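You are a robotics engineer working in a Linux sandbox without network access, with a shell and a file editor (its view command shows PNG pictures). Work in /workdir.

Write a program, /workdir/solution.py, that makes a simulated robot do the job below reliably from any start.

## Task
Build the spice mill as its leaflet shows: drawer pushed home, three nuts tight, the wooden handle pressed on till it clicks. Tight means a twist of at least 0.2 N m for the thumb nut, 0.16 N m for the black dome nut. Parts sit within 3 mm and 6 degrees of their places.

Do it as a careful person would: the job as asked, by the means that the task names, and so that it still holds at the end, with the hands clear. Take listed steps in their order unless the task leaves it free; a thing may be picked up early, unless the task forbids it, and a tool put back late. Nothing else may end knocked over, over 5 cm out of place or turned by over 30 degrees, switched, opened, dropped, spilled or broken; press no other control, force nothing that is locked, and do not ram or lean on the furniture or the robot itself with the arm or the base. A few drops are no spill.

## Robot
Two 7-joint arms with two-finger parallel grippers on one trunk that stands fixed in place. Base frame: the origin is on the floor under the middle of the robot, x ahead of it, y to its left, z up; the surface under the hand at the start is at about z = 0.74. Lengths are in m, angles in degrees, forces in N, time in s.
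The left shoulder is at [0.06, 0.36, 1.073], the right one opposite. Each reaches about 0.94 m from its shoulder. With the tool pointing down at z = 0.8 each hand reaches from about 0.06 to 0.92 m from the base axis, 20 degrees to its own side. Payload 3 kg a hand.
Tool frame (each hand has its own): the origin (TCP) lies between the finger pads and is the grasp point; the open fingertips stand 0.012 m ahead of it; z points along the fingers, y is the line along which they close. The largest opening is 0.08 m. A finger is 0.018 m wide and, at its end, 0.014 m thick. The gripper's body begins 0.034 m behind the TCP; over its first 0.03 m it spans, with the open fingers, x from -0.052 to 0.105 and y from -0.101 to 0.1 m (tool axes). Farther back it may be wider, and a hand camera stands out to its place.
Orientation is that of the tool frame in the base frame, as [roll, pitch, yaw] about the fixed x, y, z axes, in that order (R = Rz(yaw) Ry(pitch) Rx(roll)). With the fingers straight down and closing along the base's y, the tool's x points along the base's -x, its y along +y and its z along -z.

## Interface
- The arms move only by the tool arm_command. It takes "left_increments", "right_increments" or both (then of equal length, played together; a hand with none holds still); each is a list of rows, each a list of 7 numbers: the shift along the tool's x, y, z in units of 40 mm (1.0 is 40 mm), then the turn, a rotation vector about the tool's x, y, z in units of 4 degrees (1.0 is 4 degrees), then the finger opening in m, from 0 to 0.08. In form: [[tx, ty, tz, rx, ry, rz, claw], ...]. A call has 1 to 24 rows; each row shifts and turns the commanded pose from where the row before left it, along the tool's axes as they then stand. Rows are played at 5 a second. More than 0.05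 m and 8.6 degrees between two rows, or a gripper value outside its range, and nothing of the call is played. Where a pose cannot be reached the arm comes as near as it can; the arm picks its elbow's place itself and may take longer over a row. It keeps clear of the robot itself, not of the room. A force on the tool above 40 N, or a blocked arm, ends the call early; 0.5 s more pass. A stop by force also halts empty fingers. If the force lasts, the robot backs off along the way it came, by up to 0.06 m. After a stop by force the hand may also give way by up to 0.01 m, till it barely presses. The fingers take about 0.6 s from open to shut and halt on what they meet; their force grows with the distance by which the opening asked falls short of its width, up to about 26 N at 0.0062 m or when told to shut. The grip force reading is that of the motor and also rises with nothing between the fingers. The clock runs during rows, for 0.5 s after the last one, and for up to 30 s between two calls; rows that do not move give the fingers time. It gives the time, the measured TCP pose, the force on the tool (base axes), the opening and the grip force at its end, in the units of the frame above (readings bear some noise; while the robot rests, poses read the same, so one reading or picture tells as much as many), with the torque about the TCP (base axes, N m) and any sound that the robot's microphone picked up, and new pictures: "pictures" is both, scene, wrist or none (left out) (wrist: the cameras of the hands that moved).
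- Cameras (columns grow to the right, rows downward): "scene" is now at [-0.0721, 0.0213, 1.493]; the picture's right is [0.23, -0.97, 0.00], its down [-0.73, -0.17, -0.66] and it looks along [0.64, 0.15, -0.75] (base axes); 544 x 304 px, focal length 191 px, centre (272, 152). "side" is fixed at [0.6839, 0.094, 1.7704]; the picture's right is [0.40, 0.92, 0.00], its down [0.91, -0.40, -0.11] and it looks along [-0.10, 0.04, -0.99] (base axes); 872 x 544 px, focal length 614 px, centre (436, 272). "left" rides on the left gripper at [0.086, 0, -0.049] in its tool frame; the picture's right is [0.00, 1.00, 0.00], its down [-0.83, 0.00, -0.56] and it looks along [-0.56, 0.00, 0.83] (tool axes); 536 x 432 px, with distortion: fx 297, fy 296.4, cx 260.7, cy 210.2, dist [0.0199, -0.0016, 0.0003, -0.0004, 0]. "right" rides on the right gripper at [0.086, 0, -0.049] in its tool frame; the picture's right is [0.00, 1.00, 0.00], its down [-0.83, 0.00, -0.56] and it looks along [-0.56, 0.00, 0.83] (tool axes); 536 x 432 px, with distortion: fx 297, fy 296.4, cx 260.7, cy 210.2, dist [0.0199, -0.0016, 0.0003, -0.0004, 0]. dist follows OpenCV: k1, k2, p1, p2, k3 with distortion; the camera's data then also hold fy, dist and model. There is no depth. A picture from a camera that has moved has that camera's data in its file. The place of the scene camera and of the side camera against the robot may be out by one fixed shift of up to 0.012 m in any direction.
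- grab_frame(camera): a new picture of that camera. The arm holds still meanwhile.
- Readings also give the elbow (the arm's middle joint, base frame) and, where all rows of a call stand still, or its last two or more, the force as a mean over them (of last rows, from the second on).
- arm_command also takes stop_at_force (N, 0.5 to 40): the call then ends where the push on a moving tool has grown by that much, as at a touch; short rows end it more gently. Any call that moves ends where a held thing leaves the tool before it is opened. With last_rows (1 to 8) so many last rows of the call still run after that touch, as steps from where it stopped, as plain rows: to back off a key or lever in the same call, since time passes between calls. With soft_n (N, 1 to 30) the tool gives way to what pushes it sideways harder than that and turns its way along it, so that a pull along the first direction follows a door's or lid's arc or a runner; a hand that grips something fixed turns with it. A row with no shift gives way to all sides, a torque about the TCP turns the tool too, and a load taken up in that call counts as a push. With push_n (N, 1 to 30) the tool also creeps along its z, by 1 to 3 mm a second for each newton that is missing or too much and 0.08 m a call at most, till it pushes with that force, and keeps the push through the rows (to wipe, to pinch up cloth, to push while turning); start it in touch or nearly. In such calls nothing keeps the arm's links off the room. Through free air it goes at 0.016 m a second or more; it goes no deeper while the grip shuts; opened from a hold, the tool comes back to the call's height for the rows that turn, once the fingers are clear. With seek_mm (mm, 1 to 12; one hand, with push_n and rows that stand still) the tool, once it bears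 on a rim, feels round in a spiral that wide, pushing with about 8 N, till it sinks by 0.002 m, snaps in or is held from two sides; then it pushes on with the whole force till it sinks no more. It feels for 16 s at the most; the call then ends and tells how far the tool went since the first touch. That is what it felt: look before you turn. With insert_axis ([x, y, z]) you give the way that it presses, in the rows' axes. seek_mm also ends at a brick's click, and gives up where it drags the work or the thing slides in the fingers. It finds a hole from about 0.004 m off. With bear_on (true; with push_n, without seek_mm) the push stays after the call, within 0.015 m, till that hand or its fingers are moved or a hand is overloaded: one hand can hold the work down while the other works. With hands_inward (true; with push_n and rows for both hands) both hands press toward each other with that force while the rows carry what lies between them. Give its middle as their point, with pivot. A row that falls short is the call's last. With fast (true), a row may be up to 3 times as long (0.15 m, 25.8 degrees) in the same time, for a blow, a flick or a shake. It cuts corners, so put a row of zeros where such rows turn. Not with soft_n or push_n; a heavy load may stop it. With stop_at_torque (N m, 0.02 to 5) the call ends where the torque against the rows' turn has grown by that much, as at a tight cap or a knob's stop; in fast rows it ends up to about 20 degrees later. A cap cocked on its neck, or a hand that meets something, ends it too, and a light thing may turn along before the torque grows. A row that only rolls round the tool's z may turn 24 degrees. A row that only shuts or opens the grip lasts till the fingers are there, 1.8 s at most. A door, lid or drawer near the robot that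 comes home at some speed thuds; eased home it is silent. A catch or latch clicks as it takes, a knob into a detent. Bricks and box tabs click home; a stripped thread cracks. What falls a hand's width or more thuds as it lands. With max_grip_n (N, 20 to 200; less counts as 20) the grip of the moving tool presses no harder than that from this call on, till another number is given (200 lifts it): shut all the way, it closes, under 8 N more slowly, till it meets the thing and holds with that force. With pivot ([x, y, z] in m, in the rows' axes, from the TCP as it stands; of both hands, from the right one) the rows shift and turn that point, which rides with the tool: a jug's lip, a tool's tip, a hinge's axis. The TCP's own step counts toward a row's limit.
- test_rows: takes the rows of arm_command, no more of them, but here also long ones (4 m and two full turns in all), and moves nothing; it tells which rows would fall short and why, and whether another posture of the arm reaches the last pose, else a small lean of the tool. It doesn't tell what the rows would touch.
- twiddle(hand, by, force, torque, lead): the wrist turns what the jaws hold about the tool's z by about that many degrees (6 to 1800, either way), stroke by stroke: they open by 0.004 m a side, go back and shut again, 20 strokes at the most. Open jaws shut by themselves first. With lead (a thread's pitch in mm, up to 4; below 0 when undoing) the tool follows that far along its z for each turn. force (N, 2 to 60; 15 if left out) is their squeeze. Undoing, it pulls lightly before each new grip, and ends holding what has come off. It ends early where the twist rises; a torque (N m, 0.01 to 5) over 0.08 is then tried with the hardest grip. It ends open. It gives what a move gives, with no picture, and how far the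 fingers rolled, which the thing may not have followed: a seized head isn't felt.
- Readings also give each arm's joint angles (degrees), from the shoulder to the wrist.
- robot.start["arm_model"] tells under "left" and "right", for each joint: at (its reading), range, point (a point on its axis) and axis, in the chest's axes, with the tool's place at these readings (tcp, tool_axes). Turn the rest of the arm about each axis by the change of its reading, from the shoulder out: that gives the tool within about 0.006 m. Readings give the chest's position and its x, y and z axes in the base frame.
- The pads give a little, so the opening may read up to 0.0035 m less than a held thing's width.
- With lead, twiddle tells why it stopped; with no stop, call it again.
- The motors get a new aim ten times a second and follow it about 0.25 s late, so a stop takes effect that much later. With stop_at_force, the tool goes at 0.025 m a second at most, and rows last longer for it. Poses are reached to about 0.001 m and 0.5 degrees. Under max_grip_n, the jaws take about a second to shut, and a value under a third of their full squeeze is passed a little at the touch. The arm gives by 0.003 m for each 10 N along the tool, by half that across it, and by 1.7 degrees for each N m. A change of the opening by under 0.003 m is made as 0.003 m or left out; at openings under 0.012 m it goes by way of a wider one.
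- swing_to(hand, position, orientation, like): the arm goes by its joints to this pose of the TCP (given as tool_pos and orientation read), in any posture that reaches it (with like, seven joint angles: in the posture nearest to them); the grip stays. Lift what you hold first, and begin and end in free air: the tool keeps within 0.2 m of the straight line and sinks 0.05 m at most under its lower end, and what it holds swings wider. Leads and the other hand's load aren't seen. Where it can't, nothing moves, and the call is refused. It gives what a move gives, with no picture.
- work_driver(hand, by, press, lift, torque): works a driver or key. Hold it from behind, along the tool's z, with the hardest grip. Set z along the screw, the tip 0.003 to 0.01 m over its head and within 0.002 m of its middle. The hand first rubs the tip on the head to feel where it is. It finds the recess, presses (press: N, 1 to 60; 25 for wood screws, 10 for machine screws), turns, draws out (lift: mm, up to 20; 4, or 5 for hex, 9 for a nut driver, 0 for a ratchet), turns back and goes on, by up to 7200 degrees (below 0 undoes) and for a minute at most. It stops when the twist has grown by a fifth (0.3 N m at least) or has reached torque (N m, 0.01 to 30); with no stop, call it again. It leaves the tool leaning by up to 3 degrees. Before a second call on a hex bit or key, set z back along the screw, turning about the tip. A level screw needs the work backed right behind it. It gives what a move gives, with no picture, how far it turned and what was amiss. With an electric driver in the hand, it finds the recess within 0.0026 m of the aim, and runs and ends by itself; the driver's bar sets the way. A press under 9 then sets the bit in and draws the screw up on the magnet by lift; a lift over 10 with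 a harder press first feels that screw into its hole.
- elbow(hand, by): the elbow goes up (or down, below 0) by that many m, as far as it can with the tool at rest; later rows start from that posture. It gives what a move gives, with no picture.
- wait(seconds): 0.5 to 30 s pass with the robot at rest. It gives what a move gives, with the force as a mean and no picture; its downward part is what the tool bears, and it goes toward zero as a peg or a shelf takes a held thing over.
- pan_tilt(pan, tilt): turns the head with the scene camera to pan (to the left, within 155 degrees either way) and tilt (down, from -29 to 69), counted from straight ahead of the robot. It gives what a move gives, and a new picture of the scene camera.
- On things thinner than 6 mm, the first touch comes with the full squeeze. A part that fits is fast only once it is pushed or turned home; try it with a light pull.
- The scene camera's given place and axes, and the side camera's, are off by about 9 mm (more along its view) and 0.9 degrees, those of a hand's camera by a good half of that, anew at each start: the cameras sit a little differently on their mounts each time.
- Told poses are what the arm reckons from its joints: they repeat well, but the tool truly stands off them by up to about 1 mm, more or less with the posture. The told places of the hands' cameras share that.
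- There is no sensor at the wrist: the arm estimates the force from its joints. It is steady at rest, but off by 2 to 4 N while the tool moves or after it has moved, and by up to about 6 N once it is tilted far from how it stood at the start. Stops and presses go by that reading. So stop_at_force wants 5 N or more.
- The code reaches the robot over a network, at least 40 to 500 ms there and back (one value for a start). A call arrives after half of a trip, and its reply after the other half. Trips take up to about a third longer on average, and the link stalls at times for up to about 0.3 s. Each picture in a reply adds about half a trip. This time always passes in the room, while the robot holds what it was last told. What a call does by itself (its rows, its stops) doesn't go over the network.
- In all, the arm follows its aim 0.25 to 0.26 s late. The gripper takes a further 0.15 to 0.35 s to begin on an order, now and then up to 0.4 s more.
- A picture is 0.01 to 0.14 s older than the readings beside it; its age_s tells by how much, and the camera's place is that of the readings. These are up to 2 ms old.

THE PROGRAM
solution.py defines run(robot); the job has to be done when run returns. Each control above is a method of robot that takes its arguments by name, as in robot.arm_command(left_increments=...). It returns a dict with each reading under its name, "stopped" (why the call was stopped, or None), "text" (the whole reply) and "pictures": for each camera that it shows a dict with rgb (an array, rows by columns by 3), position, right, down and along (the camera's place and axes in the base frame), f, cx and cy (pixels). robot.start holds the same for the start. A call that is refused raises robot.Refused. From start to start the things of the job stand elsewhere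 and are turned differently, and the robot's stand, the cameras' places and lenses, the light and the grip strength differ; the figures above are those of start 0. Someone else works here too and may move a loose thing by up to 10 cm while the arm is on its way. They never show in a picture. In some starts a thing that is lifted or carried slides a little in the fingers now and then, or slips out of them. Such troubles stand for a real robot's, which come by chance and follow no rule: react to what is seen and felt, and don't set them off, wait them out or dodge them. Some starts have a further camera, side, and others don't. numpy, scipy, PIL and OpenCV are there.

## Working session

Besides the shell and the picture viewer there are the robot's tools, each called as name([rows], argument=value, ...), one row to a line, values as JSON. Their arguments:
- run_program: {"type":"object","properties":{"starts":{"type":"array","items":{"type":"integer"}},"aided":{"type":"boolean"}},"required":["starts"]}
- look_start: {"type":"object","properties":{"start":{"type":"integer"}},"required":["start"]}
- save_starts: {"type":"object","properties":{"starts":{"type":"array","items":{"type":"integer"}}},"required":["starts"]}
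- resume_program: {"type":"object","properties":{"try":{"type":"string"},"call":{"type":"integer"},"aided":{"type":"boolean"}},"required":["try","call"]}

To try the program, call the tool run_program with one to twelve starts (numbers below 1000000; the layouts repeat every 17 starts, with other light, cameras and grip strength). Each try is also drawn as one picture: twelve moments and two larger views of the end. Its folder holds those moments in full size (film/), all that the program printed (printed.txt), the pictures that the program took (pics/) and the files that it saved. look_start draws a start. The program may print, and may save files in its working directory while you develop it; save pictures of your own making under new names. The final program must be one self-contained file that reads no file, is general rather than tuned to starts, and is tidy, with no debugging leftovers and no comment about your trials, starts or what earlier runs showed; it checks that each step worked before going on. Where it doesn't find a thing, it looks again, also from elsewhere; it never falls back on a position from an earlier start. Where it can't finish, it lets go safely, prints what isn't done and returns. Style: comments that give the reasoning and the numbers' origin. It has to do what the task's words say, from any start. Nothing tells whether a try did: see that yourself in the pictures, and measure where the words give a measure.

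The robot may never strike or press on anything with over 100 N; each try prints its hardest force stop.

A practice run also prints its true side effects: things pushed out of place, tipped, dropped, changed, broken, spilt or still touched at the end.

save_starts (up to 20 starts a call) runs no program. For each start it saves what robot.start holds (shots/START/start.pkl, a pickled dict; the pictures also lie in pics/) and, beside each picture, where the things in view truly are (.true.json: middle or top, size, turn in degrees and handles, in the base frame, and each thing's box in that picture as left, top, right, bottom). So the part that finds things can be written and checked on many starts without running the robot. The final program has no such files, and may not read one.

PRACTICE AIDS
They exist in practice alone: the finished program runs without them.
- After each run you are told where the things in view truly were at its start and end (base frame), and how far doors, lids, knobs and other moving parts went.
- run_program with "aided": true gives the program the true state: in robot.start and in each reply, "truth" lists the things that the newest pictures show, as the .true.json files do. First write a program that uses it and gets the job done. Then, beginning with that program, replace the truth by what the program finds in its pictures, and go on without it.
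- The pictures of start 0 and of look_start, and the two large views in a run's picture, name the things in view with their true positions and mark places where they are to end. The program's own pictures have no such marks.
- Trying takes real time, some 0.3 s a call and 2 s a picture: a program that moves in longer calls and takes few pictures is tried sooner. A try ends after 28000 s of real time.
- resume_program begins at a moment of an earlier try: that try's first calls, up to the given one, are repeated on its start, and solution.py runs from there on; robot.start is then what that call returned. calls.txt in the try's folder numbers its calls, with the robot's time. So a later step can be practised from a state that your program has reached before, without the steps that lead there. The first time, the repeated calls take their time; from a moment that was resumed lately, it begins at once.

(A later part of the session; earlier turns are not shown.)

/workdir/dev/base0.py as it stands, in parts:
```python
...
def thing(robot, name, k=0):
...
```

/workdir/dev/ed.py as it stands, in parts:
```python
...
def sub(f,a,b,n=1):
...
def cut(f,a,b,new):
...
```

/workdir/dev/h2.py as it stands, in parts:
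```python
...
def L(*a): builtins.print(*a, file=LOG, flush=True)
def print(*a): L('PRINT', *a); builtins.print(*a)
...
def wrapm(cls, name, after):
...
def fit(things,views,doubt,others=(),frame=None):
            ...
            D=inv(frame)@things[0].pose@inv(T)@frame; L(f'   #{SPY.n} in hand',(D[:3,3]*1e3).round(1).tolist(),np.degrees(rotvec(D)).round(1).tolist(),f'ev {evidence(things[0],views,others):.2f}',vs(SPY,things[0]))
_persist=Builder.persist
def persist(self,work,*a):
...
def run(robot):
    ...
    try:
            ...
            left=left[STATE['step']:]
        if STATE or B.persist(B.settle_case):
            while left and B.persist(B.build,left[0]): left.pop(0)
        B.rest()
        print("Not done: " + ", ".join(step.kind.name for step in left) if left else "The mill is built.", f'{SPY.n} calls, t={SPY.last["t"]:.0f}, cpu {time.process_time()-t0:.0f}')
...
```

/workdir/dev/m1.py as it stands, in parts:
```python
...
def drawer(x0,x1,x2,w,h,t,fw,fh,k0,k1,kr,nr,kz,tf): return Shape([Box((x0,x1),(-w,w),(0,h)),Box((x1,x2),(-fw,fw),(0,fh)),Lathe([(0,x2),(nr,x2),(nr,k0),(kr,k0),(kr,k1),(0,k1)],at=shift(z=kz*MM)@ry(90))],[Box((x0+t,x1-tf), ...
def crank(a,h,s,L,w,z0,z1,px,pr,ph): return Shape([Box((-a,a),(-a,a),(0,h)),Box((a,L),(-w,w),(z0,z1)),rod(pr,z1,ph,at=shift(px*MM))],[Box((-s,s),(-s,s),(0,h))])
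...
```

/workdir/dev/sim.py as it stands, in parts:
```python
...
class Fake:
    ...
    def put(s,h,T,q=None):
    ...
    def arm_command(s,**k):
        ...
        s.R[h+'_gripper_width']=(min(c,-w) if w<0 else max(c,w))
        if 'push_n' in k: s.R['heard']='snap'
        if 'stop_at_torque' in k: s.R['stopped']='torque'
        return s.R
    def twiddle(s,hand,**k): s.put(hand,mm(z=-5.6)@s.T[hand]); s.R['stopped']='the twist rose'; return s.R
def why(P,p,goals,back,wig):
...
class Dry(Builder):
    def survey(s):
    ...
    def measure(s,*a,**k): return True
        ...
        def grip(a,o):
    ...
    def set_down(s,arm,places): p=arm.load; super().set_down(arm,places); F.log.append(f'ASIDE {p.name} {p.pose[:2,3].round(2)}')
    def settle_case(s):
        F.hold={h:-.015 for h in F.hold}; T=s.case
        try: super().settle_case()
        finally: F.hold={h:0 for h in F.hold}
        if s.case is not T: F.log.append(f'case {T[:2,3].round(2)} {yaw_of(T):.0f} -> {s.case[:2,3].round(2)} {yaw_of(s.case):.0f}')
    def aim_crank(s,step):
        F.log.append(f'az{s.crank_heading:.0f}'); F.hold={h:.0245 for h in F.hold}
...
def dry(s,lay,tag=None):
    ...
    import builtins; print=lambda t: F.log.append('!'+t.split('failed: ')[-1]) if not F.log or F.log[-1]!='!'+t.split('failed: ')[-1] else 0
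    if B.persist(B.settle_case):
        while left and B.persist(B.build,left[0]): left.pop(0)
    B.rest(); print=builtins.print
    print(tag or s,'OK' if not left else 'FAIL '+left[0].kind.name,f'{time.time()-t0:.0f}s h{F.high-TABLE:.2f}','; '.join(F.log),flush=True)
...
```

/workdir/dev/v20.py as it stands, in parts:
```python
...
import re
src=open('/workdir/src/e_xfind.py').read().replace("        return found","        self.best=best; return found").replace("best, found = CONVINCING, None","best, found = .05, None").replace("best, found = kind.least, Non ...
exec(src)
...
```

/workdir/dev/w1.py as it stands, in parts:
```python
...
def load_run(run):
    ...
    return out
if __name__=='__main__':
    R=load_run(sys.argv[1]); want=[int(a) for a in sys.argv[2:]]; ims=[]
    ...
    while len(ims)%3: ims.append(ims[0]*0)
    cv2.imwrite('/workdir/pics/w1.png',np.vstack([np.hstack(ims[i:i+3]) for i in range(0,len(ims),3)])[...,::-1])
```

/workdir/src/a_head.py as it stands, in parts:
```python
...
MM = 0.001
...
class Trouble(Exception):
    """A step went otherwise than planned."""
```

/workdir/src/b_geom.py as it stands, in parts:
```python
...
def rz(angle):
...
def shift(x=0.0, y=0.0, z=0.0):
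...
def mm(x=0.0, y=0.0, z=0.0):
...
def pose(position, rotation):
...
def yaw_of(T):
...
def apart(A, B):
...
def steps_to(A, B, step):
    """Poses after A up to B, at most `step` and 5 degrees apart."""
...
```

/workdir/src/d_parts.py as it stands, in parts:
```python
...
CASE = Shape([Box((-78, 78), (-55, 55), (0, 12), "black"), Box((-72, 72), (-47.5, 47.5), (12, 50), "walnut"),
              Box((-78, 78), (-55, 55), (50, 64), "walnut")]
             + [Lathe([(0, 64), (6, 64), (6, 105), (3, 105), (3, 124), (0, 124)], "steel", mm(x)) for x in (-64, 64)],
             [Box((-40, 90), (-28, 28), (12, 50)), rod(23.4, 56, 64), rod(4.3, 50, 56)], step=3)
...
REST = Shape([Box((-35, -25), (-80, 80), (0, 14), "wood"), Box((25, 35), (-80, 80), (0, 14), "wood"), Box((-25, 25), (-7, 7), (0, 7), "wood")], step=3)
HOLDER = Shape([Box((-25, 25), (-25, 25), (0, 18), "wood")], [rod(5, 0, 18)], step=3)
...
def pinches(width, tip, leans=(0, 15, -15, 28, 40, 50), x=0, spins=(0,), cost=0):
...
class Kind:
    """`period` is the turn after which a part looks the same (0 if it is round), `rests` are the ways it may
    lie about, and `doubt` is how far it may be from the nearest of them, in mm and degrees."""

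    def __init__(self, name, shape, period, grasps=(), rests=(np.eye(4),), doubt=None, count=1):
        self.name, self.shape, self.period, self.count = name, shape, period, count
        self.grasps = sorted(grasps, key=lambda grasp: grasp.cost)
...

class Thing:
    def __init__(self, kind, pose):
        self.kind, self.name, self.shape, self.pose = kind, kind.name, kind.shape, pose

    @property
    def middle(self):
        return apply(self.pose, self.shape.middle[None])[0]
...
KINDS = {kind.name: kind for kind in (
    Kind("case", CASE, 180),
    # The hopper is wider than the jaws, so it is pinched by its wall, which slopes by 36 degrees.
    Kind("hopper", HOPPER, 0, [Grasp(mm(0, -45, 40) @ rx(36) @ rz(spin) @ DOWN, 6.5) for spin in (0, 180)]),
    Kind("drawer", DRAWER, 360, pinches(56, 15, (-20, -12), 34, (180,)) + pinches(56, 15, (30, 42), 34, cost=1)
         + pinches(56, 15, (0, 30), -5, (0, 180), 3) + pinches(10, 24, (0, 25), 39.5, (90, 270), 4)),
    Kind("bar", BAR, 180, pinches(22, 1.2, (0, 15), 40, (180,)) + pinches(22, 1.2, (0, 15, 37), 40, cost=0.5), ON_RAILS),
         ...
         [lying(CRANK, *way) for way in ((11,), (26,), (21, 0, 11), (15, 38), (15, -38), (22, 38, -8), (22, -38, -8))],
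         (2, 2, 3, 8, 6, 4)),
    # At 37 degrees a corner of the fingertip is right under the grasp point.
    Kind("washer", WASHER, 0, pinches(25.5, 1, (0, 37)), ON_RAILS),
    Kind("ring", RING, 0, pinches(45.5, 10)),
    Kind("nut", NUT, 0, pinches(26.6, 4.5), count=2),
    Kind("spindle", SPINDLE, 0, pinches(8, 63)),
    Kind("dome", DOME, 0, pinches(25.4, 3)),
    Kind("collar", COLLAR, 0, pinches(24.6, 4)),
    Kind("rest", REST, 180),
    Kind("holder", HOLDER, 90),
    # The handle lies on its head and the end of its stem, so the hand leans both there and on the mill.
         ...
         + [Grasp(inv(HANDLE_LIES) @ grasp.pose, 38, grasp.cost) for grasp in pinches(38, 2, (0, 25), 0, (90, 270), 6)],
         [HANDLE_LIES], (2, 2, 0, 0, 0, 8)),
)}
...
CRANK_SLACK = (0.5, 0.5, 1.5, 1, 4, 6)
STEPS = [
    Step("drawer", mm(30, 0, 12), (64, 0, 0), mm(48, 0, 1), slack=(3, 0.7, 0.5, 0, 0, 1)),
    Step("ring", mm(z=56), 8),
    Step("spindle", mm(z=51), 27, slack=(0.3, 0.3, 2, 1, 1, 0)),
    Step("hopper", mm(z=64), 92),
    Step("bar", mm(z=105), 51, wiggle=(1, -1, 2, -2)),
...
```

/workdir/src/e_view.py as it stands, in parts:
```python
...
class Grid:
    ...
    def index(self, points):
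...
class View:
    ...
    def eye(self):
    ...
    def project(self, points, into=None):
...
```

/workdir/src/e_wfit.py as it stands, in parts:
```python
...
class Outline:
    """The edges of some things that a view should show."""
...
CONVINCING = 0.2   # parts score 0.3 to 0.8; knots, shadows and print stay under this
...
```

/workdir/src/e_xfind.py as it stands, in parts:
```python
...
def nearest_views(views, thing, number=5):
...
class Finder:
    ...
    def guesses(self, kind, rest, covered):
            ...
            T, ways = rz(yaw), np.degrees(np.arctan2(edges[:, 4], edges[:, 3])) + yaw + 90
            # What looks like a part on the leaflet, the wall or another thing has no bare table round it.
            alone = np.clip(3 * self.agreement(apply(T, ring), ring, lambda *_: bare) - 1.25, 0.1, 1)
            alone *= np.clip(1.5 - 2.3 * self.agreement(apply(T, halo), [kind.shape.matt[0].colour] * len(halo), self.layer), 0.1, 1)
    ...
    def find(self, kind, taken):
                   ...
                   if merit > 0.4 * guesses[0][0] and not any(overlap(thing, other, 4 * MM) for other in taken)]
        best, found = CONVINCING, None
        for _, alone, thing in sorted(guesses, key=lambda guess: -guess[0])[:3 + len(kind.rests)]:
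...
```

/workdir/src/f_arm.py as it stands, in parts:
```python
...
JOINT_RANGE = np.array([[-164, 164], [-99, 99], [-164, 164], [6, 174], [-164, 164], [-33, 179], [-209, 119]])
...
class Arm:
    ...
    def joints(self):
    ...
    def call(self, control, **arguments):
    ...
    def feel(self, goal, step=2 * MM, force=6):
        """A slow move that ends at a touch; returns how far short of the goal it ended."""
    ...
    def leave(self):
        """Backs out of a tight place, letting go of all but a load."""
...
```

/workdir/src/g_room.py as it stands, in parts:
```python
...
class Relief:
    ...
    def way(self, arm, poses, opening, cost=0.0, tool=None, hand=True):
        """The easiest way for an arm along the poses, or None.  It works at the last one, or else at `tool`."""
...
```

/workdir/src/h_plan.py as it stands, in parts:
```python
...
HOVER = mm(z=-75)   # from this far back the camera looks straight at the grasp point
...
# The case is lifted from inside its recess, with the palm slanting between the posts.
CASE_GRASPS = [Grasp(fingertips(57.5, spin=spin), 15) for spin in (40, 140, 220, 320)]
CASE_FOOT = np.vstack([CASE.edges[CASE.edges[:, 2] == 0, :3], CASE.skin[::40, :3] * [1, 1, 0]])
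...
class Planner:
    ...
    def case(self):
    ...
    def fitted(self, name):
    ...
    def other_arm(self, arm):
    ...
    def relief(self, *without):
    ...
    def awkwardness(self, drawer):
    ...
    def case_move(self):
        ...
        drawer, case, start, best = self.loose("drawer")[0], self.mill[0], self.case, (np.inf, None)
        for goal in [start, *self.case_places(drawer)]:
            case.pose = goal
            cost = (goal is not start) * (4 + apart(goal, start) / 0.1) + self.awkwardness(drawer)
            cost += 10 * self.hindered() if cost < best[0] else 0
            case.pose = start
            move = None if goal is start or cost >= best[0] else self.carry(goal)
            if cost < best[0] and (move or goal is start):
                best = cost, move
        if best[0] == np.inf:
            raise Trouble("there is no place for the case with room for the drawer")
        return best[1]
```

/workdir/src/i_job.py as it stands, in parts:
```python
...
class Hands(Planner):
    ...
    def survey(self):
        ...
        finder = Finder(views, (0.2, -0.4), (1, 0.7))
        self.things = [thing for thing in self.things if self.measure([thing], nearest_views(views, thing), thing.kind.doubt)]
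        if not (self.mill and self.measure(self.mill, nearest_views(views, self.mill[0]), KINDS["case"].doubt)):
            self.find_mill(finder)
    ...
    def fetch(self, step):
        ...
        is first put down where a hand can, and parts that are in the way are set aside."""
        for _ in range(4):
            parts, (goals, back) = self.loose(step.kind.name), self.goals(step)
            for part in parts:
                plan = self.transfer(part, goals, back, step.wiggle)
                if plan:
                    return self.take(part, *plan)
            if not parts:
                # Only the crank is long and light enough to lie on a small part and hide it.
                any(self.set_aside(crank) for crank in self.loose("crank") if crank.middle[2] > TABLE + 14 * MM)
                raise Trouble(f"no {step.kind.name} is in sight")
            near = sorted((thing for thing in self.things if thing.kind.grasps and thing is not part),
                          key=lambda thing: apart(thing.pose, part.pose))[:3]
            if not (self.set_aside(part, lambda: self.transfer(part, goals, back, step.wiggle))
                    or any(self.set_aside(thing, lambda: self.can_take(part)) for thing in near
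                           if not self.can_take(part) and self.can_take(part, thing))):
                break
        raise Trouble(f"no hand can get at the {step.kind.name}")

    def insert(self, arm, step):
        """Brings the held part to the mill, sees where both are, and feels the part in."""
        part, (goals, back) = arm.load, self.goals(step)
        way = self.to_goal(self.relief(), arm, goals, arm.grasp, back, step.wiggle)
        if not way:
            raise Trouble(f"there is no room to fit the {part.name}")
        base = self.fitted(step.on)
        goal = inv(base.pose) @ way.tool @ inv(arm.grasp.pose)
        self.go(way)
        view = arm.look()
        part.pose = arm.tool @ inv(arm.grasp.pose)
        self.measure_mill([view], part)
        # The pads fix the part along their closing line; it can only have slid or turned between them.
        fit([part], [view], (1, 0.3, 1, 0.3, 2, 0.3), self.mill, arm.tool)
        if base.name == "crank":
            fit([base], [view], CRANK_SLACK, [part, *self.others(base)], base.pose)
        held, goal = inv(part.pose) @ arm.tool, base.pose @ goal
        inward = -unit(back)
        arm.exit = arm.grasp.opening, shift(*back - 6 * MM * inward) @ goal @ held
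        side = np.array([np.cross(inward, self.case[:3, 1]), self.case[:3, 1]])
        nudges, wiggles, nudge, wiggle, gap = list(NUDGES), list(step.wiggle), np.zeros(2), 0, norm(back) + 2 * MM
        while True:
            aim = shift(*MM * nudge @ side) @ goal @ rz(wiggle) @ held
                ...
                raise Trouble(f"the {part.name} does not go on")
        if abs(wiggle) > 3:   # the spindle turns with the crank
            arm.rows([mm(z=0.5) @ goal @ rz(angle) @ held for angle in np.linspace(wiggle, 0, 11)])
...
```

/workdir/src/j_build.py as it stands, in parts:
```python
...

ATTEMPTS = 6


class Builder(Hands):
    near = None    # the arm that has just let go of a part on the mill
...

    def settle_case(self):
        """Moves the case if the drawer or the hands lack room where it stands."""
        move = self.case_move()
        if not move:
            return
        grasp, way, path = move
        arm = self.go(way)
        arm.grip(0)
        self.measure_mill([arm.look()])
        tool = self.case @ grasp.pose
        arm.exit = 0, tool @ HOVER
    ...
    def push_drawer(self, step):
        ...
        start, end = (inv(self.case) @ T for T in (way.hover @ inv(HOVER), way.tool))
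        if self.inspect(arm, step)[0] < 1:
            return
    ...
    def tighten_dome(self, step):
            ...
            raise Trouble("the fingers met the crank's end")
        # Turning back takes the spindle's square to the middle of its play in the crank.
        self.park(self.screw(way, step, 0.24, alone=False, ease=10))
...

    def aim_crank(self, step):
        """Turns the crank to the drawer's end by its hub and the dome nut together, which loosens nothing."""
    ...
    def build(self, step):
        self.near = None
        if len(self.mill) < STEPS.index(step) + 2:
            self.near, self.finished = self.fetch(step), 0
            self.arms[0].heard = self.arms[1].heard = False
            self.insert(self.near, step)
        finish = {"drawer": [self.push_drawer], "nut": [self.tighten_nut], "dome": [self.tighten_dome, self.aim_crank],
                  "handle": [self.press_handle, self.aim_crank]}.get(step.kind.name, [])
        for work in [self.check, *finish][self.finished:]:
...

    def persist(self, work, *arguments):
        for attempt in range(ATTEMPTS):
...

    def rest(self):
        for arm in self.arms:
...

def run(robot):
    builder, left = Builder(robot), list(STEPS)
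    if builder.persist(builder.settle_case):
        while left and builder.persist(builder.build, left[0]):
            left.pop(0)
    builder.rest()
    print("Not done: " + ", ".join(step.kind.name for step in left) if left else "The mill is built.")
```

```bash
cd /workdir/dev && head -12 ../runs/033_start0/log.txt | cut -c1-160; for s in 2 7 15; do grep -m3 -E "casex1" ../runs/033_start$s/log.txt | tail -2; grep -m2 -E "survey" ../runs/033_start$s/log.txt; done; sed -n 50,58p ../runs/033_start2/calls.txt | cut -c1-220; python sim.py r033_start0
```

```text
== #0 t=0 case
  #46 survey missing [] [0.584 0.084] -80
  case move (array([0.57, 0.12]), -45, 'right')
   #50 measure casex1 1v edge 0.52 col 0.62 ok err [-0.6, 1.4, 0.0] yaw -0.2 tilt 0/0
   #57 measure casex1 1v edge 0.48 col 0.62 ok err [-0.9, 1.4, 0.0] yaw -0.7 tilt 0/0
== #57 t=117 drawer
PRINT Attempt 1 failed: no hand can get at the drawer.
   #105 measure casex1 5v edge 0.59 col 0.56 ok err [-0.9, 0.7, 0.0] yaw -0.4 tilt 0/0
  #105 survey missing [] [0.57 0.12] -42
PRINT Attempt 2 failed: no hand can get at the drawer.
   #151 measure casex1 5v edge 0.57 col 0.66 ok err [-1.3, 0.4, 0.0] yaw -0.6 tilt 0/0
  #151 survey missing [] [0.57  0.119] -43
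   #58 measure casex1 1v edge 0.61 col 0.63 ok err [-0.4, -1.4, 0.0] yaw 0.3 tilt 0/0
   #69 measure casex1 1v edge 0.56 col 0.63 ok err [-0.5, -0.1, 0.0] yaw -0.1 tilt 0/0
  #46 survey missing [] [0.479 0.228] -69
  #123 survey missing [] [0.509 0.255] -80
   #62 measure casex1 1v edge 0.51 col 0.48 ok err [0.3, 0.1, 0.0] yaw -0.5 tilt 0/0
   #118 measure casex1 5v edge 0.52 col 0.57 ok err [0.0, -0.2, 0.0] yaw 0.0 tilt 0/0
  #47 survey missing [] [0.733 0.12 ] -12
  #118 survey missing [] [0.406 0.119] -43
   #57 measure casex1 1v edge 0.59 col 0.71 ok err [-0.1, 1.1, 0.0] yaw -0.7 tilt 0/0
   #68 measure casex1 1v edge 0.52 col 0.61 ok err [0.3, -0.2, 0.0] yaw 0.0 tilt 0/0
  #46 survey missing ['handle'] [0.464 0.09 ] -95
  #148 survey missing ['handle'] [0.45 0.06] -58
50 92.8 s arm_command
51 93.0 s grab_frame
52 95.1 s arm_command
53 98.2 s arm_command
54 103.1 s arm_command
55 107.9 s arm_command
56 109.2 s arm_command
57 111.4 s arm_command
58 111.6 s grab_frame
r033_start0 OK 76s h0.26 case [0.57 0.12] -43 -> [0.6  0.12] -60; ASIDE crank [0.48 0.04]; az-30; az-0
```

```bash
cd /workdir/dev && sed -n 8,36p ../runs/033_start2/log.txt | cut -c1-160; sed -n 7,24p ../runs/033_start15/log.txt | cut -c1-160; ls ../runs/033_start2 ../runs/033_start2/film; grep -i -E "force|hardest" ../runs/033_start2/*.json ../runs/033_start2/printed.txt | cut -c1-300 | head -5
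```

```text
   #62 measure drawerx1 1v edge 0.55 col 0.55 ok err [-0.7, -0.7, -0.2] yaw -0.2 tilt 0/0
  #66 took drawer left lean 20 width 55.9 cost 3.1
   #69 measure casex1 1v edge 0.56 col 0.63 ok err [-0.5, -0.1, 0.0] yaw -0.1 tilt 0/0
   #69 in hand [-0.1, 0.1, 0.1] [-0.2, 0.1, -0.3] ev 0.41 err [-0.9, -0.3, -0.5] yaw -0.6 tilt 0/0
    #72 feel short 1.9
   #75 measure casex2 1v edge 0.43 col 0.68 ok err [-0.9, -0.4, 0.0] yaw 0.6 tilt 0/0
   #75 measure drawerx1 1v edge 0.57 col 0.61 ok err [-1.4, -0.8, 0.1] yaw 0.4 tilt 0/0
   inspect drawer [47.3, 0.3, 0.4]
PRINT Attempt 1 failed: no hand has room to get there.
   #123 measure casex2 5v edge 0.55 col 0.67 ok err [-0.5, -1.1, -0.0] yaw 0.2 tilt 0/0
  #123 survey missing [] [0.509 0.255] -80
   #126 measure casex2 1v edge 0.56 col 0.46 ok err [-1.8, 1.0, -0.0] yaw 0.7 tilt 0/0
   #126 measure drawerx1 1v edge 0.57 col 0.64 ok err [-1.9, 0.1, 0.2] yaw 0.6 tilt 0/0
   inspect drawer [47.8, 0.3, 0.5]
    #128 feel short 7.9
   #131 measure casex2 1v edge 0.62 col 0.74 ok err [-1.3, 1.1, -0.0] yaw 0.5 tilt 0/0
   #131 measure drawerx1 1v edge 0.72 col 0.55 ok err [-1.5, 0.2, 0.7] yaw 0.4 tilt 0/0
   inspect drawer [5.0, 0.2, 1.0]
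PRINT Attempt 2 failed: the drawer is not home.
   #178 measure casex2 5v edge 0.56 col 0.79 ok err [-0.6, -1.7, -0.0] yaw -0.1 tilt 0/0
  #178 survey missing [] [0.509 0.254] -80
   #181 measure casex2 1v edge 0.63 col 0.67 ok err [-1.2, 0.9, -0.0] yaw 0.3 tilt 0/0
   #181 measure drawerx1 1v edge 0.74 col 0.59 ok err [-1.3, -1.0, 1.3] yaw 0.3 tilt 0/0
   inspect drawer [6.1, 0.4, 1.6]
    #183 feel short 3.6
   #186 measure casex2 1v edge 0.62 col 0.72 ok err [-1.4, 1.5, -0.0] yaw 0.4 tilt 0/0
   #186 measure drawerx1 1v edge 0.59 col 0.56 ok err [-1.8, 0.9, 0.6] yaw 0.7 tilt 0/0
   inspect drawer [0.6, -0.0, 0.9]
== #186 t=321 ring
   #60 measure drawerx1 1v edge 0.60 col 0.67 ok err [1.4, 0.5, -0.2] yaw -0.1 tilt 0/0
  #64 took drawer right lean 20 width 55.9 cost 1.3
   #68 measure casex1 1v edge 0.52 col 0.61 ok err [0.3, -0.2, 0.0] yaw 0.0 tilt 0/0
   #68 in hand [0.1, -0.5, -1.4] [0.1, -0.0, -0.4] ev 0.35 err [0.0, 0.7, -0.2] yaw -0.4 tilt 1/1
    #70 feel short 57.9
    #73 feel short 57.8
    #77 feel short 5.6
   #83 measure casex2 1v edge 0.54 col 0.49 ok err [0.1, 0.5, 0.0] yaw 0.2 tilt 0/0
   #83 measure drawerx1 1v edge 0.57 col 0.51 ok err [0.0, -0.0, 0.4] yaw 0.1 tilt 0/0
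   inspect drawer [47.8, 0.1, 0.7]
   #86 measure casex2 1v edge 0.49 col 0.39 ok err [-0.1, 0.8, -0.0] yaw 0.0 tilt 0/0
   #86 measure drawerx1 1v edge 0.57 col 0.49 ok err [0.1, -0.3, 0.5] yaw 0.1 tilt 0/0
   inspect drawer [48.4, 0.2, 0.8]
    #88 feel short 2.2
   #91 measure casex2 1v edge 0.58 col 0.54 ok err [-0.5, 1.9, -0.0] yaw -0.3 tilt 0/0
   #91 measure drawerx1 1v edge 0.59 col 0.40 ok err [-0.8, 0.7, 0.4] yaw -0.1 tilt 0/0
   inspect drawer [0.6, -0.1, 0.7]
== #91 t=165 ring
../runs/033_start2:
calls.txt
film
film.png
log.txt
pics
printed.txt
solution.py
state0.pkl
state1.pkl
state10.pkl
state11.pkl
state2.pkl
state3.pkl
state4.pkl
state5.pkl
state6.pkl
state7.pkl
state8.pkl
state9.pkl
views.pkl

../runs/033_start2/film:
00_0s.png
01_50s.png
02_121s.png
03_198s.png
04_311s.png
05_480s.png
06_671s.png
07_1060s.png
08_1362s.png
09_1802s.png
10_2165s.png
11_2631s.pnggrep: ../runs/033_start2/*.json: No such file or directory
```

```bash
cd /workdir/dev && sed -n 262,300p ../runs/033_start2/log.txt | cut -c1-160; cat > w3.py <<'EOF'
# all fits of one call in one picture: python w3.py RUN:calls ...
exec(open('w1.py').read().split("if __name__")[0])
ims=[]
for spec in sys.argv[1:]:
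    run,ns=spec.split(':'); R=load_run(run)
    for k in map(int,ns.split(',')):
        E=[e for e in R if e[0]==k]; v=E[0][1]; S=1.5; im=cv2.resize(np.clip(v.rgb*1.3,0,255).astype(np.uint8),None,fx=S,fy=S,interpolation=cv2.INTER_CUBIC)
        for (n,v,things,others,T0),c in zip(E,[(0,255,255),(255,255,0),(0,255,0),(255,0,255)]):
            for p in v.project(Outline(things,v,others).points): cv2.circle(im,tuple(np.round(((p+.5)*S-.5)*16).astype(int)),12,c,-1,shift=4)
        cv2.putText(im,f'{run} {k}',(5,20),0,.6,(255,255,255),2); ims.append(im)
if len(ims)%2: ims.append(ims[0]*0)
cv2.imwrite('/workdir/pics/w1.png',np.vstack([np.hstack(ims[i:i+2]) for i in range(0,len(ims),2)])[...,::-1])
EOF
python w3.py 033_start2:949 033_start7:516
```

```text
   inspect dome [-0.0, -0.0, 0.0]
   #929 measure casex12 1v edge 0.57 col 0.16 ok err [-0.9, -0.6, -0.0] yaw -0.0 tilt 0/0
   #929 measure crankx1 1v edge 0.71 col 0.29 ok err [-0.2, -0.6, 0.7] yaw -0.8 tilt 3/1
   crank 25.2 d-s -116 s-c 1 c-m 26
   #936 measure casex12 1v edge 0.59 col 0.18 ok err [-1.3, -0.1, -0.0] yaw 0.1 tilt 0/0
   #936 measure crankx1 1v edge 0.73 col 0.61 ok err [-1.0, -1.5, -0.4] yaw -0.4 tilt 2/1
   crank -0.5 d-s -117 s-c 2 c-m 0
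== #936 t=2528 handle
   #942 measure handlex1 1v edge 0.77 col 0.66 ok err [0.1, -0.6, -0.3] tilt 78/78
  #946 took handle left lean 26 width 26.6 cost 0.3
   #949 measure casex12 1v edge 0.50 col 0.39 ok err [-0.2, -0.8, -0.0] yaw 0.5 tilt 0/0
   #949 in hand [1.1, 0.1, -1.0] [0.0, -0.5, -0.0] ev 0.16 err [0.4, -0.7, -0.8] tilt 2/2
    #951 feel short 13.8
    #954 feel short 13.8
    #957 feel short 13.8
    #960 feel short 13.9
    #963 feel short 14.0
    #966 feel short 13.6
    #969 feel short 13.9
    #972 feel short 13.8
    #975 feel short 13.7
    #978 feel short 14.0
    #981 feel short 11.8
   #987 measure casex13 1v edge 0.59 col 0.36 ok err [0.3, -1.0, -0.0] yaw 0.6 tilt 0/0
   #987 measure handlex1 1v edge 0.72 col 0.37 ok err [-1.5, -2.3, 0.0] tilt 1/2
   inspect handle [-0.4, 0.3, 1.9]
   #990 measure casex13 1v edge 0.50 col 0.30 ok err [-0.3, -1.2, -0.0] yaw 0.2 tilt 0/0
   #990 measure crankx1 1v edge 0.65 col 0.80 ok err [0.8, -0.8, 2.1] yaw 1.7 tilt 1/2
   crank 0.5 d-s -116 s-c 1 c-m -1
    #993 arm_command left [-2.9, 1.3, 27.7] None snap 
   #998 measure casex13 1v edge 0.54 col 0.22 ok err [-0.6, -0.5, -0.0] yaw -0.1 tilt 0/0
   #998 measure crankx1 1v edge 0.63 col 0.67 ok err [-0.5, -3.1, -1.3] yaw -1.0 tilt 3/1
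   crank -1.9 d-s -117 s-c 1 c-m -1
PRINT The mill is built. 999 calls, t=2631, cpu 200
```

View /workdir/pics/w1.png

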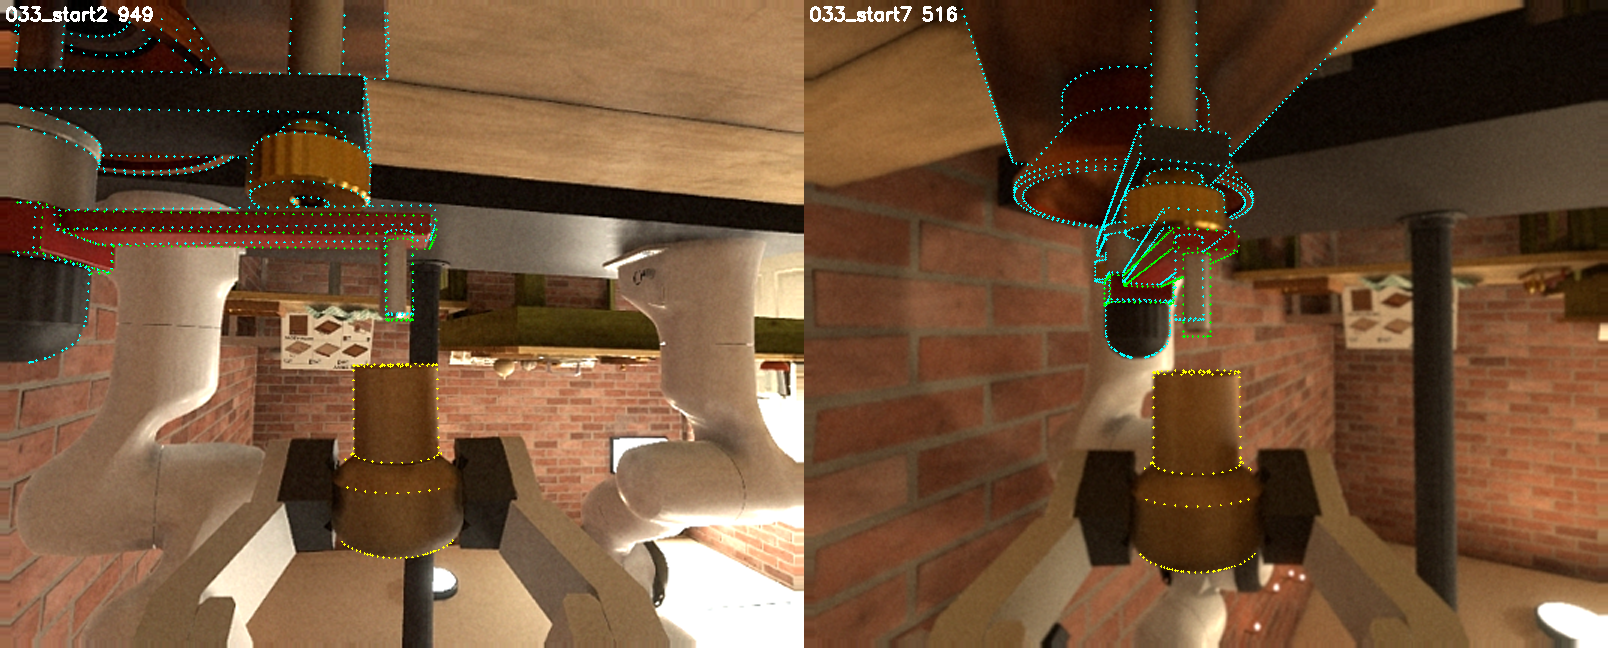

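```bash
cd /workdir/dev && cat > e1.py <<'EOF'
exec(open('/workdir/dev/ed.py').read())
# ---- kinds
sub('src/d_parts.py','''    lie about, and `doubt` is how far it may be from the nearest of them, in mm and degrees."""

    def __init__(self, name, shape, period, grasps=(), rests=(np.eye(4),), doubt=None, count=1):
        self.name, self.shape, self.period, self.count = name, shape, period, count''','''    lie about, and `doubt` is how far it may be from the nearest of them, in mm and degrees.  A find
    needs the `least` evidence, which is about half of what such a part shows in a survey."""

    def __init__(self, name, shape, period, grasps=(), rests=(np.eye(4),), doubt=None, count=1, least=0.3):
        self.name, self.shape, self.period, self.count, self.least = name, shape, period, count, least''')
sub('src/d_parts.py','Kind("case", CASE, 180),','Kind("case", CASE, 180, least=0.2),')
sub('src/d_parts.py','for spin in (0, 180)]),','for spin in (0, 180)], least=0.2),')
sub('src/d_parts.py','39.5, (90, 270), 4)),','39.5, (90, 270), 4), least=0.17),')
sub('src/d_parts.py','(2, 2, 3, 8, 6, 4)),','(2, 2, 3, 8, 6, 4), least=0.26),')
sub('src/d_parts.py','pinches(45.5, 10)),','pinches(45.5, 10), least=0.26),')
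sub('src/d_parts.py','pinches(8, 63)),','pinches(8, 63), least=0.17),')
sub('src/d_parts.py','pinches(24.6, 4)),','pinches(24.6, 4), least=0.2),')
sub('src/d_parts.py','Kind("rest", REST, 180),','Kind("rest", REST, 180, least=0.2),')
sub('src/d_parts.py','Kind("holder", HOLDER, 90),','Kind("holder", HOLDER, 90, least=0.2),')
sub('src/d_parts.py','(2, 2, 0, 0, 0, 8)),','(2, 2, 0, 0, 0, 8), least=0.24),')
sub('src/d_parts.py','''self.kind, self.name, self.shape, self.pose = kind, kind.name, kind.shape, pose
''','''self.kind, self.name, self.shape, self.pose = kind, kind.name, kind.shape, pose
        self.turned = 0   # how far a nut has been screwed on
''')
sub('src/e_xfind.py','best, found = CONVINCING, None','best, found = kind.least, None')
sub('src/e_xfind.py','''            # What looks like a part on the leaflet, the wall or another thing has no bare table round it.''','''            # What looks like a part on the leaflet, the wall or another thing has no bare table
            # round it, and its colour goes on beyond its outline.''')
# ---- handling
sub('src/i_job.py','''        self.things = [thing for thing in self.things if self.measure([thing], nearest_views(views, thing), thing.kind.doubt)]
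''','''        self.things = [thing for thing in self.things if self.failures % 3 < 2   # now and then, start afresh
                       and self.measure([thing], nearest_views(views, thing), thing.kind.doubt)]
''')
sub('src/i_job.py','''        # The pads fix the part along their closing line; it can only have slid or turned between them.
        fit([part], [view], (1, 0.3, 1, 0.3, 2, 0.3), self.mill, arm.tool)
        if base.name == "crank":
            fit([base], [view], CRANK_SLACK, [part, *self.others(base)], base.pose)
''','''        # The pads fix the part along their closing line; it can only have slid between them, or
        # drooped, the more the farther from its middle it is held.
        droop = 0.7 + norm(part.middle[:2] - arm.tool[:2, 3]) / (25 * MM)
        fit([part], [view], (1, 0.3, 1, 0.3, droop, 0.3), self.mill, arm.tool)
        if base.name == "crank":   # from the side its droop shows well, but not its heading
            fit([base], [view], (0.3, 0.3, 1.5, 1, 4, 0.7), [part, *self.others(base)], base.pose)
''')
cut('src/i_job.py','        nudges, wiggles, nudge, wiggle, gap =','        if abs(wiggle) > 3','''        wiggles, nudge, wiggle, gap, least = list(step.wiggle), np.zeros(2), 0, norm(back) + 2 * MM, np.inf
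        while True:
            aim = shift(*MM * nudge @ side) @ goal @ rz(wiggle) @ held
            arm.move(shift(*-(gap + 3 * MM) * inward) @ aim, 8 * MM)
            arm.feel(shift(*1.5 * MM * inward) @ aim)
            gap = (aim[:3, 3] - arm.tool[:3, 3]) @ inward
            if gap < 3 * MM:
                break
            arm.move(shift(*-3 * MM * inward) @ arm.tool, 4 * MM)
            if gap < least - 4 * MM:   # it has met a deeper rim, and the search begins anew from here
                least, nudges = gap, list(nudge + NUDGES)
            if wiggles and gap < norm(back) - 5 * MM:
                wiggle = wiggles.pop(0)
            elif nudges:
                nudge, wiggle = nudges.pop(0), 0
            else:
                raise Trouble(f"the {part.name} does not go on")
''')
# ---- planning
sub('src/h_plan.py','for spin in (40, 140, 220, 320)]','for spin in (45, 135, 225, 315)]')
cut('src/h_plan.py','        for goal in [start, *self.case_places(drawer)]:','        if best[0] == np.inf:','''        for goal in [start, *self.case_places(drawer)]:
            # A move has its price, and the case may end a few degrees off, so there must be room for that too.
            cost = (goal is not start) * (6 + apart(goal, start) / 0.1)
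            turns = (0,) if goal is start else (-3, 3)
            for turn in turns:
                case.pose = goal @ rz(turn)
                cost += self.awkwardness(drawer) / len(turns) if cost < best[0] else 0
            cost += 10 * self.hindered() if cost < best[0] else 0
            case.pose = start
            move = None if goal is start or cost >= best[0] else self.carry(goal)
            if cost < best[0] and (move or goal is start):
                best = cost, move
''')
# ---- building
cut('src/j_build.py','    def settle_case(self):','        grasp, way, path = move','''    def settle_case(self):
        """Moves the case if the drawer or the hands lack room where it stands."""
        for _ in range(3):
            move = self.case_move()
            if not move:
                return
            self.move_case(*move)

    def move_case(self, grasp, way, path):
''')
sub('src/j_build.py','        grasp, way, path = move\n','')
cut('src/j_build.py','        if self.inspect(arm, step)[0] < 1:','    @property\n    def crank_heading','''        for _ in range(4):
            if self.inspect(arm, step)[0] < 1.3:
                return
            arm.exit = 0, self.case @ start @ HOVER
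            arm.move(self.case @ start)
            # The push ends 1.5 mm beyond home, which the arm's give takes up.
            arm.exit = 0, self.case @ end @ HOVER
            drawer.pose = self.case @ shift(max(0, arm.feel(self.case @ end, 3 * MM, 15) - 1.5 * MM)) @ step.seat
            arm.move(shift(*4 * MM * self.case[:3, 0]) @ arm.tool)
            arm.leave()
        raise Trouble("the drawer is not home")

    def screw(self, way, step, tighten, alone=True):
        """Sets the fingers round a nut, has it tightened, and checks that it is at its seat."""
        arm, nut, grasp = self.go(way, alone), self.fitted(step.kind.name), KINDS["nut"].grasps[0]
        held = inv(self.case @ step.seat) @ way.tool
        self.inspect(arm, step)
        tool = self.case @ mm(z=max(0, THREAD - nut.turned) / 360) @ step.seat @ held
        arm.exit = grasp.opening, tool @ HOVER
        arm.move(tool @ mm(z=-30))
        if arm.feel(tool, 3 * MM, 8) > 3 * MM:
            raise Trouble(f"the fingers met something on their way to the {nut.name}")
        tight = tighten(arm, nut)
        nut.pose = self.case @ step.seat
        arm.exit = grasp.opening, arm.tool @ HOVER
        arm.leave()
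        height = self.inspect(arm, step)[2]   # good to about 1.5 mm
        if height > 2.5 or not tight:
            nut.turned = min(nut.turned, THREAD - 360 * np.clip(height, 0, 6))
            raise Trouble(f"the {nut.name} is not tight on its seat")
        nut.pose = self.case @ step.seat
        return arm

    @staticmethod
    def spin(arm, nut, till=THREAD + 900):
        """Spins a nut on till it has made so many degrees in all, or is tight; returns whether it is.
        The wrist's feeling is rough, so a twist that rises before the thread's end has to do so thrice."""
        stalls = 0
        for _ in range(10):
            if nut.turned > till - 20:
                break
            # 0.3 N m is half as much again as a thumb nut needs, for the same reason.
            stopped = arm.call("twiddle", hand=arm.side, by=min(1080, till - nut.turned), lead=1, force=30, torque=0.3)
            nut.turned += arm.reading["fingers rolled"]
            stalls = stalls + 1 if stopped and arm.reading["fingers rolled"] < 40 else 0
            if stopped and nut.turned > THREAD - 80 or stalls == 3:
                return True
        return False

    def tighten_nut(self, step):
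        self.screw(self.to_nut(self.relief(self.fitted("nut")), self.case @ step.seat, self.arms), step, self.spin)

''')
cut('src/j_build.py','''        # Turning back takes the spindle's''','    def aim_crank','''        self.park(self.screw(way, step, self.wrench, alone=False))
        holder.leave()

    def wrench(self, arm, nut):
        """Quick strokes overshoot and could force the spindle's square round in the crank.  So the dome nut's last
        half turn is made in small steps, and the twist is read from the crank's push on the hand that holds it."""
        def twist():
            return ARM_OF_CRANK * np.dot(arm.reading[self.other_arm(arm).side + "_mean force"], self.fitted("crank").pose[:3, 1])

        self.spin(arm, nut, THREAD - 120)
        arm.call("wait", seconds=1)
        zero, felt = twist(), 0
        for count in range(60):
            ahead = arm.signs[6] * (arm.joints[6] - JOINT_RANGE[6].mean())
            if not count or ahead > 120:   # a new grip, with room for the last joint to turn
                arm.grip(KINDS["dome"].grasps[0].opening)
                arm.move(arm.tool @ rz(-np.clip(ahead + 60, 0, 170)))
                arm.grip(0)
            # Once seated, the twist grows by 0.0125 N m a degree.
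            angle = 12 if felt < 0.05 else 4
            end = arm.tool @ mm(z=angle / 360) @ rz(angle)
            arm.rows([arm.tool, *steps_to(arm.tool, end, MM), *[end] * 4])
            nut.turned, felt = nut.turned + angle, abs(twist() - zero)
            if felt > 0.23:
                # Turning back takes the spindle's square to the middle of its play in the crank.
                arm.rows(arm.tool @ rz(np.linspace(0, -10, 6)))
                return True
        return False

''')
sub('src/j_build.py','ATTEMPTS = 6\n','''ATTEMPTS = 6
THREAD = 2160            # the nuts take six turns of 1 mm
ARM_OF_CRANK = 0.0835    # from the spindle to the pin
''')
sub('src/j_build.py','def aim_crank(self, step):','def aim_crank(self, step=None):')
sub('src/j_build.py','''        if len(self.mill) < STEPS.index(step) + 2:
''','''        if len(self.mill) < STEPS.index(step) + 2:
            if step.kind.name == "drawer":
                self.settle_case()
            elif step.kind.name == "handle":
                self.aim_crank()
''')
sub('src/j_build.py','''"dome": [self.tighten_dome, self.aim_crank],''','''"dome": [self.tighten_dome],''')
cut('src/j_build.py','    def persist(self, work','    def rest(self)','''    def persist(self, step):
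        for self.failures in range(ATTEMPTS):
            try:
                if self.failures or not self.mill:
                    self.recover()
                self.build(step)
                return True
            except Trouble as trouble:
                print(f"Attempt {self.failures + 1} at the {step.kind.name} failed: {trouble}.")
        return False

''')
sub('src/j_build.py','''    if builder.persist(builder.settle_case):
        while left and builder.persist(builder.build, left[0]):
            left.pop(0)
''','''    while left and builder.persist(left[0]):
        left.pop(0)
''')
# ---- dev
cut('dev/h2.py','_persist=Builder.persist','def run(robot)','''def keep(self,step):
    st=dict(n=SPY.n,things=[(t.name,t.pose) for t in self.things],mill=[(t.name,t.pose) for t in self.mill],table=self.table,scenery=self.scenery,
            arms=[(a.mount,a.cast,a.cameras,a.claw,a.shoulder) for a in self.arms],step=STEPS.index(step))
    pickle.dump(st,open(f'state{st["step"]}.pkl','wb'))
_build=Builder.build
def build(self,step):
    L(f'== #{SPY.n} t={SPY.last["t"]:.0f}',step.kind.name)
    if not self.failures: keep(self,step)
    return _build(self,step)
Builder.build=build
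_rows=Arm.rows
def rows(self,poses,**k):
    r=_rows(self,poses,**k)
    if len(poses) in(6,8) and self.claw==0 and not self.load and not k and len(B.mill)==12: L(f'    #{SPY.n} wrench',round(B.mill[-1].turned),np.dot(self.reading.get(B.other_arm(self).side+'_mean force',[0,0,0]),B.fitted('crank').pose[:3,1]*.0835).round(2),round(self.joints[6]))
    return r
Arm.rows=rows
wrapm(Builder,'move_case',lambda s,r,*a: L('  case moved',s.case[:2,3].round(3),round(yaw_of(s.case),1)))
''')
sub('dev/h2.py','''        if STATE or B.persist(B.settle_case):
            while left and B.persist(B.build,left[0]): left.pop(0)
''','''        while left and B.persist(left[0]): left.pop(0)
''')
sub('dev/sim.py','''    if B.persist(B.settle_case):
        while left and B.persist(B.build,left[0]): left.pop(0)
''','''    while left and B.persist(left[0]): left.pop(0)
''')
sub('dev/sim.py','''    def twiddle(s,hand,**k): s.put(hand,mm(z=-5.6)@s.T[hand]); s.R['stopped']='the twist rose'; return s.R''','''    def twiddle(s,hand,by,**k): s.put(hand,mm(z=-by/360)@s.T[hand]); s.R['fingers rolled']=by; s.R['stopped']='the twist rose'; return s.R
    def wait(s,seconds):
        for h in s.K: s.R[h+'_mean force']=[0,0,0]
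        s.waited=0; return s.R''')
sub('dev/sim.py','''        if 'push_n' in k:''','''        s.waited=getattr(s,'waited',0)+1
        if s.waited>15:
            for x in s.K: s.R[x+'_mean force']=[50,30,0]
        if 'push_n' in k:''')
sub('dev/sim.py','def aim_crank(s,step):','def aim_crank(s,step=None):')
sub('dev/sim.py','''    def settle_case(s):''','''    def move_case(s,*a):''')
sub('dev/sim.py','''super().settle_case()''','''super().move_case(*a)''')
EOF
python e1.py
time sh simall.sh
```

```text
Still running in the background as job /tmp/bash_jobs.1000/b403873802b6 (pid 8123).
```

```bash
cd /workdir/dev && sed -n 24,33p ../runs/033_start15/log.txt | cut -c1-220; sed -n 94,103p ../runs/033_start15/calls.txt; python - <<'EOF'
import pickle
s=pickle.load(open('/workdir/runs/033_start15/state1.pkl','rb')); print([T[:3,3].round(3) for n,T in s['things'] if n=='ring'], s['mill'][0][1][:3,3])
for e in pickle.load(open('/workdir/runs/033_start15/views.pkl','rb')):
    if e[3][0][0]=='ring': print(e[0],e[3][0][1][:3,3].round(3))
import json,glob
for f in sorted(glob.glob('/workdir/runs/033_start15/pics/*.json'))[:0]: print(f)
EOF
```

```text
== #91 t=165 ring
   #95 measure ringx1 1v edge 0.70 col 0.73 ok err [0.2, -0.4, -0.5] tilt 0/0
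  #99 took ring left lean 0 width 45.1 cost 0.2
    #100 swing_to left [-13.2, -19.4, 10.9] stopped (left hand): the held thing left the tool; the commanded pose is now the measured one  
PRINT Attempt 1 failed: the ring slipped out of the fingers.
   #148 measure casex2 5v edge 0.54 col 0.67 ok err [0.3, 0.6, -0.0] yaw -0.6 tilt 0/0
  #148 survey missing ['handle'] [0.45 0.06] -58
   #152 measure ringx1 1v edge 0.73 col 0.41 ok err [-0.2, 0.3, -0.5] tilt 0/0
  #156 took ring left lean 0 width 44.6 cost 0.8
   #160 measure casex2 1v edge 0.54 col 0.72 ok err [0.6, -0.3, -0.0] yaw -0.3 tilt 0/0
94 174.1 s arm_command
95 174.2 s grab_frame
96 175.8 s arm_command
97 179.4 s arm_command
98 180.6 s arm_command
99 182.2 s arm_command
100 183.6 s swing_to
101 185.7 s swing_to
102 187.1 s arm_command
103 187.2 s grab_frame
[array([0.577, 0.3  , 0.74 ])] [0.44948977 0.06093312 0.74      ]
95 [0.577 0.301 0.74 ]
152 [0.561 0.219 0.74 ]
160 [0.451 0.059 0.816]
165 [0.45  0.059 0.795]
```

```bash
cat /tmp/bash_jobs.1000/b403873802b6/stdout /tmp/bash_jobs.1000/b403873802b6/stderr | cut -c1-330
```

```text
0 OK 182s h0.29 case [0.58 0.08] -80 -> [0.6  0.12] -105; case [0.6  0.12] -105 -> [0.6  0.14] -135; ASIDE crank [0.36 0.14]; az45; az-0
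1 OK 98s h0.32 case [0.51 0.05] 15 -> [0.5  0.05] 90; ASIDE drawer [0.32 0.01]; edge; az-30; ASIDE handle [ 0.49 -0.13]; edge; az0
2 OK 81s h0.27 case [0.48 0.23] -69 -> [0.5  0.18] 45; via1; edge; az30; edge; az-0
3 OK 82s h0.26 ASIDE drawer [0.32 0.07]; ASIDE crank [0.42 0.03]; az30; az0
4 OK 58s h0.29 edge; ASIDE drawer [0.34 0.13]; az60; az-0
5 OK 79s h0.31 case [ 0.51 -0.02] 1 -> [ 0.53 -0.03] 90; via1; az-30; ASIDE handle [0.4  0.12]; az0
6 FAIL drawer 141s h0.24 case [0.55 0.09] 6 -> [0.5  0.09] 75; case [0.5  0.09] 75 -> [0.5  0.09] -45; case [0.5  0.09] -45 -> [0.5  0.09] 75; ASIDE drawer [ 0.39 -0.12]; !no hand has room to get there.
7 FAIL dome 110s h0.26 case [0.73 0.12] -13 -> [0.4  0.06] 60; via1; edge; !the dome is not tight on its seat.; via1; !the dome is not tight on its seat.; via1
8 OK 89s h0.32 case [0.6  0.12] -86 -> [0.57 0.09] -150; via1; az-90; ASIDE handle [0.4  0.09]; via1; az-0
9 OK 99s h0.32 case [0.62 0.1 ] -115 -> [0.59 0.11] -90; az30; az0
10 OK 153s h0.36 case [0.58 0.18] -96 -> [0.57 0.18] -105; case [0.57 0.18] -105 -> [0.56 0.12] 60; via1; ASIDE crank [ 0.47 -0.  ]; az30; az0
11 FAIL dome 112s h0.29 case [0.55 0.23] 20 -> [0.48 0.23] 15; case [0.48 0.23] 15 -> [0.48 0.24] 60; via1; !the dome is not tight on its seat.
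12 OK 50s h0.24 case [0.49 0.13] 59 -> [0.39 0.05] 45; edge; az30; az-0
13 OK 56s h0.26 ASIDE drawer [0.61 0.07]; edge; az-30; az-0
14 OK 72s h0.38 case [0.63 0.18] 0 -> [0.65 0.17] -90; ASIDE drawer [0.38 0.13]; via2; via1; az-30; az0
15 OK 86s h0.27 case [0.46 0.09] -95 -> [0.42 0.09] -60; ASIDE crank [0.63 0.11]; !no nut is in sight.; via1; edge; az30; az-0
16 OK 48s h0.28 case [0.63 0.22] 96 -> [0.54 0.23] -30; ASIDE crank [ 0.48 -0.01]; !no nut is in sight.; via2; via1; az-30; az0

real	15m20.982s
user	25m17.407s
sys	0m42.709s
```

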